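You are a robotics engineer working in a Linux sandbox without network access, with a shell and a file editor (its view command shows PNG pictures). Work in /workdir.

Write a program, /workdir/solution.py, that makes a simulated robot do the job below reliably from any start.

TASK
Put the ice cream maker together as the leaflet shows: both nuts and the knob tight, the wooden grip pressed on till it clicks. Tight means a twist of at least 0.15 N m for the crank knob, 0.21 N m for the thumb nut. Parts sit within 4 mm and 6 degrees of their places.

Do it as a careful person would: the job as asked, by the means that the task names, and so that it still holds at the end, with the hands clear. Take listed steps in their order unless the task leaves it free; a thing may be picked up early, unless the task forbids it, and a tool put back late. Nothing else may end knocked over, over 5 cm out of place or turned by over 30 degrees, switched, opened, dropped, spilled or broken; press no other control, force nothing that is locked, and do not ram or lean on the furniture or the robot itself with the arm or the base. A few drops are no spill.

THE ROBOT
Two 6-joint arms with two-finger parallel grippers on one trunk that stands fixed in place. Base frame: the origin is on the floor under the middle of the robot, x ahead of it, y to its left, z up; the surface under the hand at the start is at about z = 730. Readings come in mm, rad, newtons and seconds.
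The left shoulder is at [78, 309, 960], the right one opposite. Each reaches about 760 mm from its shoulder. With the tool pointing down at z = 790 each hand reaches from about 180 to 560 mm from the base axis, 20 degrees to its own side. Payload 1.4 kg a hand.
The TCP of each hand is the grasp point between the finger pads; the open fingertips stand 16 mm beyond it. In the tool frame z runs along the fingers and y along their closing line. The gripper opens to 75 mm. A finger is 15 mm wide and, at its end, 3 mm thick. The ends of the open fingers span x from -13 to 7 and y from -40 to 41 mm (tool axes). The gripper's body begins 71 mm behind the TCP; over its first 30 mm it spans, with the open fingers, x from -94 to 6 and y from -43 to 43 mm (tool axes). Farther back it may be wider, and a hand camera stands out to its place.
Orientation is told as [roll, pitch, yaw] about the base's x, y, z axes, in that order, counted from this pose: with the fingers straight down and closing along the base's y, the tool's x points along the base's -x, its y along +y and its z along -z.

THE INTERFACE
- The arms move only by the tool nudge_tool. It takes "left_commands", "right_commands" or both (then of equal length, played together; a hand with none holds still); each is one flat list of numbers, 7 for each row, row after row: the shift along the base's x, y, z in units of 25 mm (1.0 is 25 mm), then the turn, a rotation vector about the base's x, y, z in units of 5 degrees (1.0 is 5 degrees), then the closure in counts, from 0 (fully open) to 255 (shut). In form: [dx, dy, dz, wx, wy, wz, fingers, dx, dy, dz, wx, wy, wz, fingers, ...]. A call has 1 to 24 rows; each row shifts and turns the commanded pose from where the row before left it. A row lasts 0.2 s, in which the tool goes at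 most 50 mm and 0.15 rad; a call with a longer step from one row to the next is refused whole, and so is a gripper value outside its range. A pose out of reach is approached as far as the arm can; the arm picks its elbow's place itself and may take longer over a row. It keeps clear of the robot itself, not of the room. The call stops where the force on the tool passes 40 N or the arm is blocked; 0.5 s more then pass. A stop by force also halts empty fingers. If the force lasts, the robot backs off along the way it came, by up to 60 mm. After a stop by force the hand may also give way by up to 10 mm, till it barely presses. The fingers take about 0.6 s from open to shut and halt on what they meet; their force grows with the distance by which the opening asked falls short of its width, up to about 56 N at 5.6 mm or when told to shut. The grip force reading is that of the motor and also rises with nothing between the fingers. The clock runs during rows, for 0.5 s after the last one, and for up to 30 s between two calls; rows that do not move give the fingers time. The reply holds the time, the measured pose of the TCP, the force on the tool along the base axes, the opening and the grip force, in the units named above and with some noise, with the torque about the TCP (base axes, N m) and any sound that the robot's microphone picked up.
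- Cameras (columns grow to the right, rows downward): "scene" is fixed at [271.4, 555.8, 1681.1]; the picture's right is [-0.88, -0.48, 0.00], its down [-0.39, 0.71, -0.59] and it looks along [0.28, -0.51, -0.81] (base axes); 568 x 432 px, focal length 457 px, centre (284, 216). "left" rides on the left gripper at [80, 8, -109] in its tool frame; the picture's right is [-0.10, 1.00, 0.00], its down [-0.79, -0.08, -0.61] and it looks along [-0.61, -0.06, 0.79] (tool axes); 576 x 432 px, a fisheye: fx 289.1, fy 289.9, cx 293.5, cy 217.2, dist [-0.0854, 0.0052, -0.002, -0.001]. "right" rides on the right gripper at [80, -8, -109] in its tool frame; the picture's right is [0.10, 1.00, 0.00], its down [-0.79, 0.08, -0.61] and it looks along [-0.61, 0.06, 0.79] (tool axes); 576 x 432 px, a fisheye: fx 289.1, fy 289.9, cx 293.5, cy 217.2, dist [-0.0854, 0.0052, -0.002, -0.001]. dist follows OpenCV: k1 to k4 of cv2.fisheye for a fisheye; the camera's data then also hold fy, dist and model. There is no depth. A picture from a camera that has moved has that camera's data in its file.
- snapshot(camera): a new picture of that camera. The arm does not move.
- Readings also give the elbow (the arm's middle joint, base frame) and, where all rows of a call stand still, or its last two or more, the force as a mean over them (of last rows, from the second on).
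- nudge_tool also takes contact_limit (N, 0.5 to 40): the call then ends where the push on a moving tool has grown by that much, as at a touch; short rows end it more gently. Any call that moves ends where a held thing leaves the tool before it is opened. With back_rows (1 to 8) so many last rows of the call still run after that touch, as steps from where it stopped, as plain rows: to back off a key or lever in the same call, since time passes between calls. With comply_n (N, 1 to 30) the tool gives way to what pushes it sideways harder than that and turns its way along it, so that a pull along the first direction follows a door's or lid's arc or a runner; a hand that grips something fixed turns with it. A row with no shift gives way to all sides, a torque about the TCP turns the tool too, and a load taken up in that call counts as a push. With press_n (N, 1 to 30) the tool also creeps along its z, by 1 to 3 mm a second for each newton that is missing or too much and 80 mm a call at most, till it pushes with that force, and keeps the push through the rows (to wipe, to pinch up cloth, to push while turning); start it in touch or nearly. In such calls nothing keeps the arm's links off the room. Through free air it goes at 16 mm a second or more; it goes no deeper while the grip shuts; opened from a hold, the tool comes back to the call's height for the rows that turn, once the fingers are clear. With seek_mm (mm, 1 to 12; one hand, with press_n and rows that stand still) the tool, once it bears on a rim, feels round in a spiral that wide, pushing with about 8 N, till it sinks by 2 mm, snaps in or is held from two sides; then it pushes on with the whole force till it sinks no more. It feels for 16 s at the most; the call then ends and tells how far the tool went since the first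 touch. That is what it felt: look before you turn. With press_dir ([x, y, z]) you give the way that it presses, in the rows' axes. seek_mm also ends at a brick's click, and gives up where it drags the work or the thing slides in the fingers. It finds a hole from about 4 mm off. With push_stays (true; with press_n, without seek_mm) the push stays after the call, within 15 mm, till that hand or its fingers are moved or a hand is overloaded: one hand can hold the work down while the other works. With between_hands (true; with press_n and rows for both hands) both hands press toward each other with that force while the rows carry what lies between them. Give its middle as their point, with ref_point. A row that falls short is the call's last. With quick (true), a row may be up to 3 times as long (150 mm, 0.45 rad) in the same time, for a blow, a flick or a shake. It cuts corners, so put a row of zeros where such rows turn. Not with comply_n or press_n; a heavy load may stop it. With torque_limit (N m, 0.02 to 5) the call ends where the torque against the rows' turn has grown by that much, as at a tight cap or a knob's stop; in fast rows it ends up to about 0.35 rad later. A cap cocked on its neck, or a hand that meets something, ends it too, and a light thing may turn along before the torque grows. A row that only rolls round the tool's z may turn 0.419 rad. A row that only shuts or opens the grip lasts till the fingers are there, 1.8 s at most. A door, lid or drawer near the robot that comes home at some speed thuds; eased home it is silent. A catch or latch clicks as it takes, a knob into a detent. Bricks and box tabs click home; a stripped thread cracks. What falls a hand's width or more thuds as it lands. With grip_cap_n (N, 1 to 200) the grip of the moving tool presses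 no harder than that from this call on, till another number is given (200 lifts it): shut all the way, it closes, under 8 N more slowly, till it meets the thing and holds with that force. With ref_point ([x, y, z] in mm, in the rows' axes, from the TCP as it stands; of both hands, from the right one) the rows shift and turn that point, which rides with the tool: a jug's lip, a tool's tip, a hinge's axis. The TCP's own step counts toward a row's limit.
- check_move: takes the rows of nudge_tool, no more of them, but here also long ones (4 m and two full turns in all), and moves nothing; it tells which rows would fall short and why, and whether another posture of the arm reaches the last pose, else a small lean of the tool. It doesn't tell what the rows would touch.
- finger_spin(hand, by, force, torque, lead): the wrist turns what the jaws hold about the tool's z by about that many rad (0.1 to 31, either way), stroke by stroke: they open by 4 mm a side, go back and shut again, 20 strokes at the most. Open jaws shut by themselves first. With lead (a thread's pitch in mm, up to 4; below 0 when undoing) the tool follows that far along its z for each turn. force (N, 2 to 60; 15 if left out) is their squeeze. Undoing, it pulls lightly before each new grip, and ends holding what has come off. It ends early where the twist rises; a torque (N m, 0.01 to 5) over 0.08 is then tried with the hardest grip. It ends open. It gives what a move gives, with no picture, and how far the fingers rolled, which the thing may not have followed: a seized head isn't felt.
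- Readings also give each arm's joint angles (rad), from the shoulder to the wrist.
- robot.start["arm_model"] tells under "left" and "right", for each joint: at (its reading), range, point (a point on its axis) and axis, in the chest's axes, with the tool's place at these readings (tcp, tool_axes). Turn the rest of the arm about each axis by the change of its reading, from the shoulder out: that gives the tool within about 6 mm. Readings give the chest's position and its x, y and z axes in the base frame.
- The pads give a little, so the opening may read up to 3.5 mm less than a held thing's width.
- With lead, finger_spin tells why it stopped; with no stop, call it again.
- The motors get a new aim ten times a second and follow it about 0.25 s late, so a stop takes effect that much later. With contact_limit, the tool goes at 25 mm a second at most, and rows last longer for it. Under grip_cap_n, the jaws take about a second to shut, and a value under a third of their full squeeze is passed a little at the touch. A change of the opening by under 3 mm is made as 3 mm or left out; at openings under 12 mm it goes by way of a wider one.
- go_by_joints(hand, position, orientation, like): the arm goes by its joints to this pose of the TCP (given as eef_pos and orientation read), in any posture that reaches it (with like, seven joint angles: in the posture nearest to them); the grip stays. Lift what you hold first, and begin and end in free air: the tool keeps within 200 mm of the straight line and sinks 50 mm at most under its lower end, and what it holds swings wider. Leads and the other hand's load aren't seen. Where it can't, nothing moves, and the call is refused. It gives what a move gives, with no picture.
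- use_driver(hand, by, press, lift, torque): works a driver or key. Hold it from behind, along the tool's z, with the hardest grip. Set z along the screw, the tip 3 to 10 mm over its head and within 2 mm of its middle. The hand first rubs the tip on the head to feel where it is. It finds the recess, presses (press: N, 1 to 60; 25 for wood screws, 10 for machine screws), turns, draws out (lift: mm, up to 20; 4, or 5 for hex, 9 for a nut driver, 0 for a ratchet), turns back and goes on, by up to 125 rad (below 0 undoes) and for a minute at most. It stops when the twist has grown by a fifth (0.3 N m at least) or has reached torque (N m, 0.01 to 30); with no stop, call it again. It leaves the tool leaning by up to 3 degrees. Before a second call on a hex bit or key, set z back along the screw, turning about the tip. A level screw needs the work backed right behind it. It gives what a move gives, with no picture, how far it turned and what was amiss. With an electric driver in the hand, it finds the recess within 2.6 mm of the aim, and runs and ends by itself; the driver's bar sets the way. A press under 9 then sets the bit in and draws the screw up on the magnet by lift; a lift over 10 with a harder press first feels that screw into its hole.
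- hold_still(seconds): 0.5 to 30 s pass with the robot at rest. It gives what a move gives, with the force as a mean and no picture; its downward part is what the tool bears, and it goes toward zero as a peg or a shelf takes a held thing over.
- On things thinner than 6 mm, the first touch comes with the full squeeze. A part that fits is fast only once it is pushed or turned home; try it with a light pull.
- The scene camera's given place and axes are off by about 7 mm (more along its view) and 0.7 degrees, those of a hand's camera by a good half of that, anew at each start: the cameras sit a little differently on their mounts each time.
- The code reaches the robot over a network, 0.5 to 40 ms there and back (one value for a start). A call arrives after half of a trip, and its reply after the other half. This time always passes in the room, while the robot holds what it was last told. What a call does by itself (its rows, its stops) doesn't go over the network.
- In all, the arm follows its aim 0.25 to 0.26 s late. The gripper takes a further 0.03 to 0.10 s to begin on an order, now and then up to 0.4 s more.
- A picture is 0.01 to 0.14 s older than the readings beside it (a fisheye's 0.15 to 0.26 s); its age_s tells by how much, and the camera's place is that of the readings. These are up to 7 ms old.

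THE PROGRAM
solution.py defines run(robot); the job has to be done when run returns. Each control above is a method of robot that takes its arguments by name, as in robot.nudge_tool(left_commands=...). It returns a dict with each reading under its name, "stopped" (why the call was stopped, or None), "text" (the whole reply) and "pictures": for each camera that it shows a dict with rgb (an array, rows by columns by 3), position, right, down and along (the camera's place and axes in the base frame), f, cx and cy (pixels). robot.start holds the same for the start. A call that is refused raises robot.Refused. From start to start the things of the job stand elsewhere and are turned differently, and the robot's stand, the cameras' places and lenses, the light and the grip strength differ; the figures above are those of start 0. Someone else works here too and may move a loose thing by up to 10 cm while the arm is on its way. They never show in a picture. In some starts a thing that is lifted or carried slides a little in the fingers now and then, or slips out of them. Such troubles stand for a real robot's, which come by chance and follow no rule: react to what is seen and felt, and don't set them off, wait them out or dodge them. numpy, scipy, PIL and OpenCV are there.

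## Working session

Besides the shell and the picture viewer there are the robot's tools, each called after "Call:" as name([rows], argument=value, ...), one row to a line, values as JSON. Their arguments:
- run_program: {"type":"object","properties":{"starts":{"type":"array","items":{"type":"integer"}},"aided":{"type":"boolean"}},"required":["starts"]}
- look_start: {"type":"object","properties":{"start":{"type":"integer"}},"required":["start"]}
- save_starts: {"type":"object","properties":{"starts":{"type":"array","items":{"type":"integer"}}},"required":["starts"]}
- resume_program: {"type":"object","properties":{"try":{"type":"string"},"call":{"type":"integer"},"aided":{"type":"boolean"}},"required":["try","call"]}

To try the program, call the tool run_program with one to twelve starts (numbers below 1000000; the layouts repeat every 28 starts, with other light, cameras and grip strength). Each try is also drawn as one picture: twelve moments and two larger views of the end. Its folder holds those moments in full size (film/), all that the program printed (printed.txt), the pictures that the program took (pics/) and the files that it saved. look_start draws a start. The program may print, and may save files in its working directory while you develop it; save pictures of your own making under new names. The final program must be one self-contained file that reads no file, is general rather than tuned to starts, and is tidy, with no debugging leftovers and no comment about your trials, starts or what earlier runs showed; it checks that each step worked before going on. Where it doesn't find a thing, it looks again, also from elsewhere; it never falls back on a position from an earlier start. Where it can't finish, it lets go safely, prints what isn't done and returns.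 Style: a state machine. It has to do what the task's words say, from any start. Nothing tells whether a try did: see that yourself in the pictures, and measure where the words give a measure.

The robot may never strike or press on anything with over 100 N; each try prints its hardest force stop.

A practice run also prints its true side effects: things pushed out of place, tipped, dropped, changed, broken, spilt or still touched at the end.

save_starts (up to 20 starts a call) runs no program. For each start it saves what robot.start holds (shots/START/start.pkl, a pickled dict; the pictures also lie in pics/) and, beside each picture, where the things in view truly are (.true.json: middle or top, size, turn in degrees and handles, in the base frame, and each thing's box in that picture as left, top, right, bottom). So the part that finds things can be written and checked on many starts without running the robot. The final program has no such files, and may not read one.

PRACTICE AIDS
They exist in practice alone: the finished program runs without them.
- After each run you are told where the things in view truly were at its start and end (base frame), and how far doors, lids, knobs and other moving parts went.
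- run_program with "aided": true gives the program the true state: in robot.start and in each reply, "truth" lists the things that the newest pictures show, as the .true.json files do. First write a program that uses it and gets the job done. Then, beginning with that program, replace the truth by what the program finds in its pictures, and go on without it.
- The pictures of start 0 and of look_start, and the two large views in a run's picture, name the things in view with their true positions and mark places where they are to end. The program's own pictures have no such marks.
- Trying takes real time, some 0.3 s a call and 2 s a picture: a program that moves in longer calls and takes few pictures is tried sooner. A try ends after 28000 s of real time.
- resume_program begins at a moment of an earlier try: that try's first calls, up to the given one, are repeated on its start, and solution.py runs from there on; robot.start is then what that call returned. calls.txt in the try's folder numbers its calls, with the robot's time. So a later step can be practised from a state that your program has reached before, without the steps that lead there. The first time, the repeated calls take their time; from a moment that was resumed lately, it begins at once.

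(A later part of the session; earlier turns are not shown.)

```bash
cd /workdir; cat dev/src/75_plans.py dev/src/78_seeing.py; ls runs/042_start1 | head -30
```

```text
# ------------------------------------------------------------------- plans

@dataclass
class Transfer:
    """An arm takes a part with the tool at pick, and lets go of it with the tool at drop."""
    part: Part
    arm: Arm
    grasp: Grasp
    pick: np.ndarray
    drop: np.ndarray
    seats: bool = False

    def __post_init__(self):
        self.end = self.drop @ inverse(self.pick) @ self.part.pose


@dataclass
class Site:
    """A pose of the tub at which the arm can screw on the nuts and the knob."""
    arm: Arm
    pose: np.ndarray
    reached: bool = False


def seats_of(world, part, site):
    """The places where the part belongs. The crank is to point at the hand that will hold it."""
    handling = HANDLING[part.shape]
    host = world.part(handling.host).pose
    if part.shape is NUT:
        seats = [levelled(turned @ pose(handling.seat)) for turned in turns(host, np.pi)]
        others = [other for other in world.assembly() if other.shape is NUT and other is not part]
        return [seat for seat in seats if all(apart(seat, other.pose) > 50 for other in others)]
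    seat = levelled(host @ pose(handling.seat))
    if part.shape is CRANK:
        wanted = bearing(arm_base(-site.arm.side) - seat[:3, 3])
        return [upright(seat[:3, 3], wanted + wrap(yaw_of(seat) - wanted, handling.seat_period))]
    return [seat]


def table_stations(arm, handling, tool):
    return [above(tool, handling.lift), above(tool, 4)]


def seat_stations(arm, handling, tool):
    low = raised(tool, handling.stop + 1)
    poses = [raised(tool, handling.travel + 4), raised(low, 3), arm.within_reach(raised(tool, handling.travel + 25))]
    if handling.twist:
        poses += [spun(low, low[:3, 3], -angle * DEG) for angle in (45, 90, 135)]
    return poses


def holds(world, part, poses, stations, among, narrower=0):
    """For each (arm, grasp) that suits the part in one of these poses: the cost and the tool's pose."""
    handling, found = HANDLING[part.shape], {}
    space = lru_cache(None)(lambda arm, opening: world.space(arm, opening, but=[part]))
    for arm, grasp in among:
        tools = [T @ grasp.tool for T in poses]
        tools = [tool for tool in tools if arm.angles_for(tool) is not None]
        if tools:
            cost, index = space(arm, grasp.opening - narrower).station([stations(arm, handling, tool) for tool in tools])
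            if index is not None:
                found[arm, grasp] = cost + grasp.cost, tools[index]
    return found


def picks_at(world, part, T, among=None):
    handling = HANDLING[part.shape]
    among = itertools.product(world.rig.arms, handling.grasps) if among is None else among
    return holds(world, part, turns(T, handling.grasp_period), table_stations, among)


def seating_holds(part, site, arms):
    handling = HANDLING[part.shape]
    if handling.twist:
        return [(site.arm, handling.grasps[0])]
    return [(arm, grasp) for arm in arms for grasp in handling.grasps if not grasp.spare]


def seatings(world, part, site):
    """The holds with which the part can be set in its place."""
    period = 2 * np.pi if part.shape is CRANK else HANDLING[part.shape].seat_period
    poses = [turned for seat in seats_of(world, part, site) for turned in turns(seat, period)]
    return holds(world, part, poses, seat_stations, seating_holds(part, site, world.rig.arms), narrower=16)


def cheapest(part, picks, drops, seats=False):
    key = min((key for key in picks if key in drops), key=lambda key: picks[key][0] + drops[key][0], default=None)
    return key and Transfer(part, *key, picks[key][1], drops[key][1], seats)


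def intrudes(points, zone, margin=28):
    """Whether a thing with these points comes near the zone."""
    return np.isfinite(zone.query(points, distance_upper_bound=margin)[0]).any(-1)


APRON = Mesh(lathe((145, 0), (145, 10)))


def tubs_way(world, site):
    """The zone that the tub passes on its way to the site, with room for the hands there and behind it."""
    way = [between(world.part(TUB).pose, site.pose, share) for share in np.linspace(0, 1, 12)]
    aprons = [apply(T, APRON.skin(20)) for T in (site.pose, pose((100, site.pose[1, 3], TABLE)))]
    return cKDTree(np.vstack([*aprons, *[apply(T, TUB.mesh.skin(20)) for T in way]]))


def free_spots(world, part, shape, zone, arms):
    """Poses of the part, resting as this shape, on free table outside the zone and near these arms. Handiest first."""
    period = HANDLING[part.shape].grasp_period if abs(shape.rest[2, 2]) > 0.99 else 2 * np.pi
    yaws = np.arange(0, period - 0.01, 30 * DEG) if period else [yaw_of(part.pose)]
    spots = np.array([lying(shape, upright((x, y, 0), yaw))
                      for x in range(140, 680, 20) for y in range(-760, 761, 20) for yaw in yaws])
    radii = np.array([length(spots[:, :2, 3] - arm_base(arm.side)[:2]) for arm in arms]).min(0)
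    keep = (radii > 200) & (radii < 680) & (world.on_table(spots[:, :3, 3]) > 35)
    keep &= body_gaps(spots[:, :3, 3] + 90 * UP) > 50
    spots, radii = spots[keep], radii[keep]
    skin = shape.mesh.skin(12)
    points = skin[::len(skin) // 60 + 1] @ spots[:, :3, :3].transpose(0, 2, 1) + spots[:, None, :3, 3]
    gaps = cKDTree(world.obstacles(part)[::3, :2]).query(points[..., :2], distance_upper_bound=70)[0].min(1)
    edges = world.on_table(points).min(1)
    costs = (length(spots[:, :2, 3] - part.pose[:2, 3]) / 300 + np.maximum(radii - 400, 0) / 80
             + np.maximum(70 - gaps, 0) / 20 + np.maximum(70 - edges, 0) / 40)
    keep = (gaps > 28) & (edges > 20) & ~intrudes(points, zone, 50)
    return spots[keep][costs[keep].argsort()]


def plan_moving(world, part, zone, picks, wanted, stance=None):
    """The transfer by one of the picks to a free spot outside the zone, and a wanted pick from there."""
    period = HANDLING[part.shape].grasp_period or 45 * DEG

    def reaching(keys, spot):
        return [(arm, grasp) for arm, grasp in keys
                if any(arm.angles_for(turned @ grasp.tool, 2 * DEG) is not None for turned in turns(spot, period))]

    arms = {arm for arm, _ in wanted}
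    spots = free_spots(world, part, stance or part.stance, zone, arms) if picks and wanted else []
    tried = (spot for spot in spots[:4000] if reaching(wanted, spot) and reaching(picks, spot))
    for spot in itertools.islice(tried, 150):
        drops = picks_at(world, part, spot, picks)
        onward = drops and picks_at(world, part, spot, wanted)
        if onward:
            return [cheapest(part, picks, drops), cheapest(part, onward, onward)]
    return None


def plan_righting(world, part, zone):
    """The transfer that tips a fallen part towards upright, if need be after one to a better place."""
    tipping, plain = (list(itertools.product(world.rig.arms, grasps_across(part.shape, part.stance, leans)))
                      for leans in (TIPPING_LEANS, PLAIN_LEANS))
    tipped = part.shape.turned(rot_y(-HANDLING[part.shape].tipping) @ part.stance.rest[:3, :3])
    tips = picks_at(world, part, part.pose, tipping)
    return (plan_moving(world, part, zone, tips, tips, tipped)
            or plan_moving(world, part, zone, picks_at(world, part, part.pose, plain + tipping), tipping))


def plan_putting_down(world, part):
    """The transfer of a held part to a free spot nearby, or just over one if the fingers stand out below it."""
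    hold = part.carrier, Grasp(inverse(part.local), part.carrier.opening)
    for stance, height in itertools.product(part.shape.stances, (0, 7)):
        for spot in free_spots(world, part, stance, cKDTree(world.part(TUB).skin), hold[:1])[:300]:
            for _, drop in picks_at(world, part, raised(spot, height), [hold]).values():
                return Transfer(part, *hold, part.carrier.pose, drop)
    return None


def first_step(world, site, part, plan, zone, patience=2):
    """The first transfer of the plan for a part, or one that takes a hindering part out of its way."""
    transfers = plan(world)
    if transfers or not patience:
        return transfers and transfers[0]
    transfers = plan(world.without(other for other in world.loose() if other is not part))
    if not transfers:
        return None
    needed = [skin_of(arm_balls(step.arm, step.arm.angles_for(tool), hand_balls(round(step.grasp.opening))))
              for step in transfers for tool in (step.pick, step.drop)]
    needed = cKDTree(np.vstack([*needed, apply(transfers[0].end, part.shape.mesh.skin(12))]))
    hindering = [other for other in world.loose() if other is not part and intrudes(other.skin, needed)]
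    return plan_clearing(world, site, hindering, cKDTree(np.vstack([zone.data, needed.data])), patience - 1)


def plan_clearing(world, site, parts, zone, patience=2):
    """A transfer towards taking these parts out of the zone, best to where they can be fitted from."""
    def plan(world):
        if part.has_fallen:
            return plan_righting(world, part, zone)
        picks = picks_at(world, part, part.pose)
        arms = world.rig.arms if part.shape in (CRANK, GRIP) else [site.arm]
        return (plan_moving(world, part, zone, picks, seating_holds(part, site, arms))
                or plan_moving(world, part, zone, picks, picks))

    for depth, part in itertools.product(range(patience + 1), parts):
        transfer = first_step(world, site, part, plan, zone, depth)
        if transfer:
            return transfer
    return None


def plan_fitting(world, site, part):
    """The next transfer towards fitting the part."""
    def plan(world):
        if part.has_fallen:
            return plan_righting(world, part, zone)
        picks, drops = picks_at(world, part, part.pose), seatings(world, part, site)
        direct = cheapest(part, picks, drops, seats=True)
        return [direct] if direct else plan_moving(world, part, zone, picks, drops)

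    zone = cKDTree(world.part(TUB).skin)
    return first_step(world, site, part, plan, zone)


def is_workable(world, site, leeway):
    """Whether the site's arm can turn the nuts and the knob there, and the other can reach the crank."""
    arm, centre = site.arm, site.pose[:3, 3]
    for x, height in ((0, 256), (STUD_X, 220), (-STUD_X, 220)):
        point = apply(site.pose, (x, 0, height))
        outward = bearing(point - arm_base(arm.side))
        if any(arm.angles_for(pose(point, tool_axes(outward + roll * DEG)), leeway) is None for roll in (-50, 0, 50)):
            return False
    across = bearing(centre - arm_base(-arm.side))
    holder = pose(centre + 240 * UP - 45 * heading(across), tool_axes(across, np.pi / 2))
    return world.rig.other(arm).angles_for(holder, 5 * DEG + leeway) is not None


def site_as_it_stands(world):
    """The tub's present place as a site, or None if it will not do."""
    sites = [Site(arm, world.part(TUB).pose, reached=True) for arm in world.rig.arms]
    return next((site for site in sites
                 if is_workable(world, site, 1.5 * DEG) and world.on_table(site.pose[:3, 3]) > 55), None)


def choose_site(world):
    """The place for the tub that takes the least clearing, dragging and handing over."""
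    tub, best = world.part(TUB).pose, (np.inf, None)
    skins = [part.skin[::5] for part in world.loose()]
    for arm, radius, angle in itertools.product(world.rig.arms, range(270, 350, 10), np.arange(-60, 61, 4) * DEG):
        centre = arm_base(arm.side) * (1, 1, 0) + TABLE * UP + radius * heading(angle)
        turn = wrap(angle + np.pi / 2 - yaw_of(tub), np.pi)
        site = Site(arm, upright(centre, yaw_of(tub) + turn))
        if world.on_table(centre) < 78 or not is_workable(world, site, 5 * DEG):
            continue
        way = tubs_way(world, site)
        cost = (sum(intrudes(skin, way) for skin in skins) + 5 * intrudes(world.clutter, way)
                + apart(tub, site.pose) / 120 + max(0, 110 - world.on_table(centre)) / 40
                + apart(site.pose, pose(arm_base(-arm.side))) / 100)
        best = min(best, (cost, site), key=lambda choice: choice[0])
    if best[1] is None:
        raise Setback("no place is found for the tub")
    return best[1]


def plan_drag(world, site):
    """The hold on the tub's wall that takes it farthest towards the site, in a list."""
    tub, best = world.part(TUB), (-np.inf, None)
    way = [between(tub.pose, site.pose, share) for share in np.linspace(0, 1, 9)]
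    for arm in world.rig.arms:
        at_tub = world.space(arm, TUB_GRASPS[0].opening)
        on_way = world.space(arm, TUB_GRASPS[0].width, but=world.assembly())
        for grasp in TUB_GRASPS:
            pick = tub.pose @ grasp.tool
            angles = list(itertools.takewhile(lambda q: q is not None, (
                arm.angles_for(T @ grasp.tool, 4 * DEG) for T in way)))
            leading = unit((pick - tub.pose)[:2, 3]) @ unit((site.pose - tub.pose)[:2, 3])
            bonus = 1.5 * leading - grasp.cost
            if len(angles) < 3 or len(angles) + bonus <= best[0]:
                continue
            count = len(list(itertools.takewhile(lambda q: on_way.clearance(q) > 20, angles)))
            merit = count + bonus - at_tub.station([[raised(pick, 50), pick]])[0] / 2
            if count >= 3 and merit > best[0]:
                best = merit, [Transfer(tub, arm, grasp, pick, way[count - 1] @ grasp.tool)]
    return best[1]


def plan_bringing_tub(world, site):
    """The next transfer towards having the tub at the site."""
    zone = tubs_way(world, site)
    in_the_way = [part for part in world.loose() if intrudes(part.skin, zone)]
    if in_the_way:
        return plan_clearing(world, site, in_the_way, zone)
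    return first_step(world, site, world.part(TUB), lambda world: plan_drag(world, site), zone)


# ------------------------------------------------------------------ seeing

def sighting(mesh, prior, doubt, picture, scenery, guesses=()):
    """The mesh's pose in the picture, or None if it is not there.

    If it fits poorly, it is sought farther off and at the guesses, pairs of a pose and its doubt.
    """
    result = fit(mesh, prior, doubt, [picture], scenery)
    if result.support < 0.55:
        others = [fit(mesh, *guess, [picture], scenery) for guess in ((prior, 9 * doubt), *guesses)]
        best = max(others, key=lambda other: other.support * (other.count > result.count / 2))
        result = best if best.support > result.support + 0.08 else result
    return result.pose if result.support > 0.33 and result.count > 15 else None


def see(world, part, picture, doubt, guesses=()):
    """Corrects the part's pose by the picture. Returns whether that shows it."""
    T = sighting(part.shape.mesh, part.pose, doubt, picture, world.scenery(part), guesses)
    if T is not None:
        part.put(T, part.carrier)
    return T is not None


def see_loose(world, part, picture):
    """Corrects the pose of a part that stands on the table, or lies askew on other things."""
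    stands, T = part.skin[:, 2].min() < TABLE + 8, settled(part.shape, part.pose)
    if stands:
        part.put(moved(T, part.middle - apply(T, part.shape.middle)), None)
    if not see(world, part, picture, spread(3, 2, 0.3 if stands else 3, 3 if part.stance.period else 0)):
        part.lost = True
        raise Setback(f"the {part.shape.name} is not where it was")


def see_stance(world, part, pictures):
    """Tells from close pictures which way up the part lies, and where."""
    scenery, best = world.scenery(part), (0, None)
    reach = 50 + 1.5 * length(part.shape.middle)
    overview = Overview(pictures, scenery, part.middle[:2] - reach, part.middle[:2] + reach, 1.0)
    for stance in part.shape.stances:
        _, T = next(overview.candidates(stance, 1))
        step = 2 * np.pi if not stance.period else 30 * DEG if length(stance.middle) < 20 else np.pi / 2
        for guess in turns(T, step):
            doubt = spread(2.5, 2, 0.3, 10 if step < 1 else 3 if stance.period else 0)
            fits = [fit(stance.mesh, guess @ stance.rest, doubt, [picture], scenery) for picture in pictures]
            merits = [(result.support - 0.3) * result.count for result in fits]
            best = max(best, (sum(merits), fits[np.argmax(merits)].pose), key=lambda choice: choice[0])
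    if best[1] is None:
        part.false_finds.append(part.middle)
        part.lost = True
        raise Setback(f"the {part.shape.name} is not seen from close by")
    part.put(best[1], None)
    part.unsure, part.false_finds = False, []


def see_in_hand(world, part, picture, size):
    """Sees how the part sits in the fingers, even if it has slid or swung. Returns whether it is there."""
    pads = part.carrier.pose @ pose((0, 0, 8))
    slid = [raised(part.pose, -slide) for slide in np.arange(0, min(part.skin[:, 2].max() - pads[2, 3] + 6, 60), 8)]
    swung = [pads @ pose(rotation=rot_y(angle * DEG)) @ inverse(pads) @ part.pose
             for angle in (-60, -45, -30, -15, 15, 30, 45, 60)]
    return see(world, part, picture, play(part.pose, pads, size * vec(1.2, 0.6, 1.2), size * vec(1, 1.5, 1)),
               [(T, play(T, pads, vec(3, 1, 3), vec(1, 6, 1))) for T in slid + swung])


def see_assembly(world, picture, size=1.0, spin=0.5):
    """Corrects the pose of the tub with all that is in it."""
    tub, parts = world.part(TUB), [part for part in world.assembly() if part.fitted or part.shape is TUB]
    mesh = Mesh(*[placed(inverse(tub.pose) @ part.pose, solid) for part in parts for solid in part.shape.mesh.solids])
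    top = levelled(tub.pose @ pose(180 * UP))
    prior = top @ pose(-180 * UP)
    doubt = play(prior, top, size * vec(2.5, 2.5, 2), vec(0.4, 0.4, spin))
    T = sighting(mesh, prior, doubt, picture, world.scenery(*parts))
    if T is None:
        tub.lost = True
        raise Setback("the tub is not where it was")
    tub.put(T, None)


def see_on_tub(world, part, picture, size=1.0):
    """Corrects the pose of a part of the assembly. Returns whether the picture shows it."""
    droop = 4 if part.shape is CRANK and not world.part(KNOB).fitted else 1
    turns = vec(1, droop, 3 if part.shape.period else 0)
    return see(world, part, picture, play(part.pose, part.pose, size * vec(1, 1, 1.5), turns))


def see_seat(world, part, picture, size):
    """Corrects the poses of what the part is to sit on. The dasher and the crank have some play."""
    see_assembly(world, picture, size)
    if part.shape in (LID, FRAME, BUSHING, CRANK):
        see(world, world.part(DASHER), picture, spread(0.3, 0.3, 0.7 if part.shape is LID else 0.15, 3))
    if part.shape is GRIP:
        see_on_tub(world, world.part(CRANK), picture, 0.5)
calls.txt
film.png
notes.txt
printed.txt
rec.pkl
solution.py
state_163.pkl
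state_225.pkl
state_227.pkl
state_290.pkl
state_292.pkl
```

Call:
resume_program(try="042_start1", call=227, aided=true)

```text
start 1: the program ran to its end; ended at 1210 s after 452 calls; force stops 0; side effects: none; picture: runs/043_start1/film.png
truly, at the start (base frame, mm): wooden tub middle [386.0, 239.0, 830.0], turned -88.0 degrees; cream can middle [428.0, 446.0, 802.0], turned 165.0 degrees; dasher middle [706.0, 438.0, 842.0], turned -7.0 degrees; can lid middle [394.0, 655.0, 744.0], turned -6.0 degrees; top frame middle [541.0, -122.0, 744.0], turned 87.0 degrees; white bushing middle [368.0, -225.0, 734.0], turned -146.0 degrees; crank middle [403.0, -30.0, 748.0], turned 123.0 degrees; thumb nut middle [631.0, 299.0, 737.0], turned 93.0 degrees; thumb nut middle [330.0, -37.0, 737.0], turned -127.0 degrees; crank knob middle [331.0, -170.0, 739.0], turned -72.0 degrees; wooden grip middle [474.0, -43.0, 742.0], turned -89.0 degrees
truly, at the end (base frame, mm): wooden tub middle [386.0, 239.0, 831.0], turned -88.0 degrees; cream can middle [439.0, 485.0, 780.0], turned -175.0 degrees; dasher middle [448.0, -145.0, 842.0], turned 111.0 degrees; can lid middle [394.0, 655.0, 744.0], turned -6.0 degrees; top frame middle [541.0, -122.0, 744.0], turned 87.0 degrees; white bushing middle [350.0, -228.0, 734.0], turned -134.0 degrees; crank middle [403.0, -30.0, 748.0], turned 123.0 degrees; thumb nut middle [315.0, 427.0, 737.0], turned 77.0 degrees; thumb nut middle [330.0, -39.0, 737.0], turned -127.0 degrees; crank knob middle [329.0, -129.0, 739.0], turned -78.0 degrees; wooden grip middle [474.0, -43.0, 742.0], turned -89.0 degrees
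truly, parts that move: radio volume knob turns from 0 (shut) to 270 (open) degrees: 0 at the start, 0 to 0 on the way, 0 at the end; radio tuning knob turns from 0 (shut) to 270 (open) degrees: 0 at the start, 0 to 0 on the way, 0 at the end
calls 679 wall 802 cpu 188 fitted 0 lost can (array([445., 475., 782.]), 89) true ([439.0, 485.0, 780.0], 90) ([394.0, 655.0, 744.0], 0) lost dasher (array([565., 182., 766.]), 89) true ([575.0, 195.0, 818.0], 89) ([566.0, 198.0, 764.0], 90) lost thumb nut (array([319., 421., 739.]), 0) true ([310.0, 429.0, 779.0], 16) ([330.0, -37.0, 737.0], 0) ([31 lost bushing (array([ 342., -242.,  737.]), 0) true ([350.0, -228.0, 734.0], 0) lost knob (array([ 322., -141.,  741.]), 0) true ([329.0, -129.0, 739.0], 0)
```

```bash
cd /workdir; grep -v "  see \| lower \|  roll" runs/043_start1/notes.txt | cut -c1-260 | head -80
```

```text
[0 0s] RESUME 0.00 /workdir/runs/042_start1/state_227.pkl
[227 0s] SEARCH
[289 484s] PRINT lost bushing (array([ 362., -238.,  744.]), 90) true ([371.0, -225.0, 745.0], 90)
[290 493s] PLAN
[290 493s] PLAN
[290 493s] INSPECT
[299 506s] PRINT lost can (array([355., 443., 776.]), 90) true ([439.0, 485.0, 780.0], 90) ([394.0, 655.0, 744.0], 0)
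[300 512s] PLAN
[300 512s] PLAN
[300 512s] INSPECT
[308 527s] PRINT lost dasher (array([625., 308., 762.]), 91) true ([620.0, 318.0, 764.0], 90)
[309 551s] PLAN
[309 551s] PLAN
[309 551s] INSPECT
[317 564s] PRINT lost thumb nut (array([340., 518., 745.]), 90) true ([332.0, 526.0, 744.0], 90) ([330.0, -37.0, 737.0], 0)
[318 567s] PLAN
[318 567s] PLAN
[318 567s] INSPECT
[332 596s] PRINT lost bushing (array([ 360., -239.,  746.]), 90) true ([371.0, -225.0, 745.0], 90)
[333 599s] PLAN
[333 599s] PLAN
[333 599s] INSPECT
[346 628s] PRINT lost knob (array([ 344., -141.,  742.]), 90) true ([350.0, -129.0, 742.0], 90)
[347 632s] PLAN
[347 632s] fallen can 90 True
[348 637s] FETCH can left lean 52 [385. 506.] -> [436. 436.]
[351 642s]   at fetch:2405 take:1970 see_loose:1774
[351 642s] PRINT Setback: the can is not where it was.
[352 643s] RECOVER
[354 645s] PLAN
[354 645s] PLAN
[354 645s] SEARCH
[415 719s] PRINT lost can (array([446., 474., 779.]), 90) true ([439.0, 485.0, 780.0], 90) ([394.0, 655.0, 744.0], 0)
[416 731s] PLAN
[416 731s] PLAN
[416 731s] INSPECT
[425 744s] PRINT lost can no true ([439.0, 485.0, 780.0], 90) ([394.0, 655.0, 744.0], 0)
[425 744s]   at inspect:2359 see_stance:1793
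[425 744s] PRINT Setback: the can is not seen from close by.
[426 750s] RECOVER
[428 753s] PLAN
[428 753s] PLAN
[428 753s] SEARCH
[489 827s] PRINT lost can (array([446., 479., 778.]), 90) true ([439.0, 485.0, 780.0], 90) ([394.0, 655.0, 744.0], 0)
[490 845s] PLAN
[490 845s] PLAN
[490 845s] INSPECT
[499 858s] PRINT lost can (array([445., 475., 782.]), 89) true ([439.0, 485.0, 780.0], 90) ([394.0, 655.0, 744.0], 0)
[500 865s] PLAN
[500 865s] fallen can 89 False
[500 865s] fallen dasher 91 True
[500 865s] FETCH dasher left lean 45 [649. 267.] -> [579. 132.]
[512 888s] PUT_DOWN
[525 907s] PLAN
[525 907s] PLAN
[525 907s] INSPECT
[534 920s] PRINT lost dasher (array([565., 182., 766.]), 89) true ([575.0, 195.0, 818.0], 89) ([566.0, 198.0, 764.0], 90)
[535 940s] PLAN
[535 940s] fallen can 89 False
[535 940s] fallen dasher 89 True
[536 947s] FETCH dasher right lean 48 [569. 132.] -> [ 440. -163.]
[552 972s] PUT_DOWN
[570 1004s] PLAN
[570 1004s] fallen can 89 False
[570 1004s] fallen thumb nut 90 True
[571 1011s] FETCH thumb nut left lean 35 [332. 523.] -> [314. 426.]
[584 1031s] PUT_DOWN
[597 1054s] PLAN
[597 1054s] PLAN
[597 1054s] INSPECT
[605 1066s] PRINT lost thumb nut (array([319., 421., 739.]), 0) true ([310.0, 429.0, 779.0], 16) ([330.0, -37.0, 737.0], 0) ([315.0, 427.0, 737.0], 0)
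[606 1069s] PLAN
[606 1069s] fallen can 89 False
[606 1069s] fallen bushing 90 True
[607 1076s] FETCH bushing right lean 35 [ 363. -245.] -> [ 339. -247.]
[617 1090s] PUT_DOWN
[628 1112s] PLAN
[628 1112s] PLAN
[628 1112s] INSPECT
[641 1138s] PRINT lost bushing (array([ 342., -242.,  737.]), 0) true ([350.0, -228.0, 734.0], 0)
```

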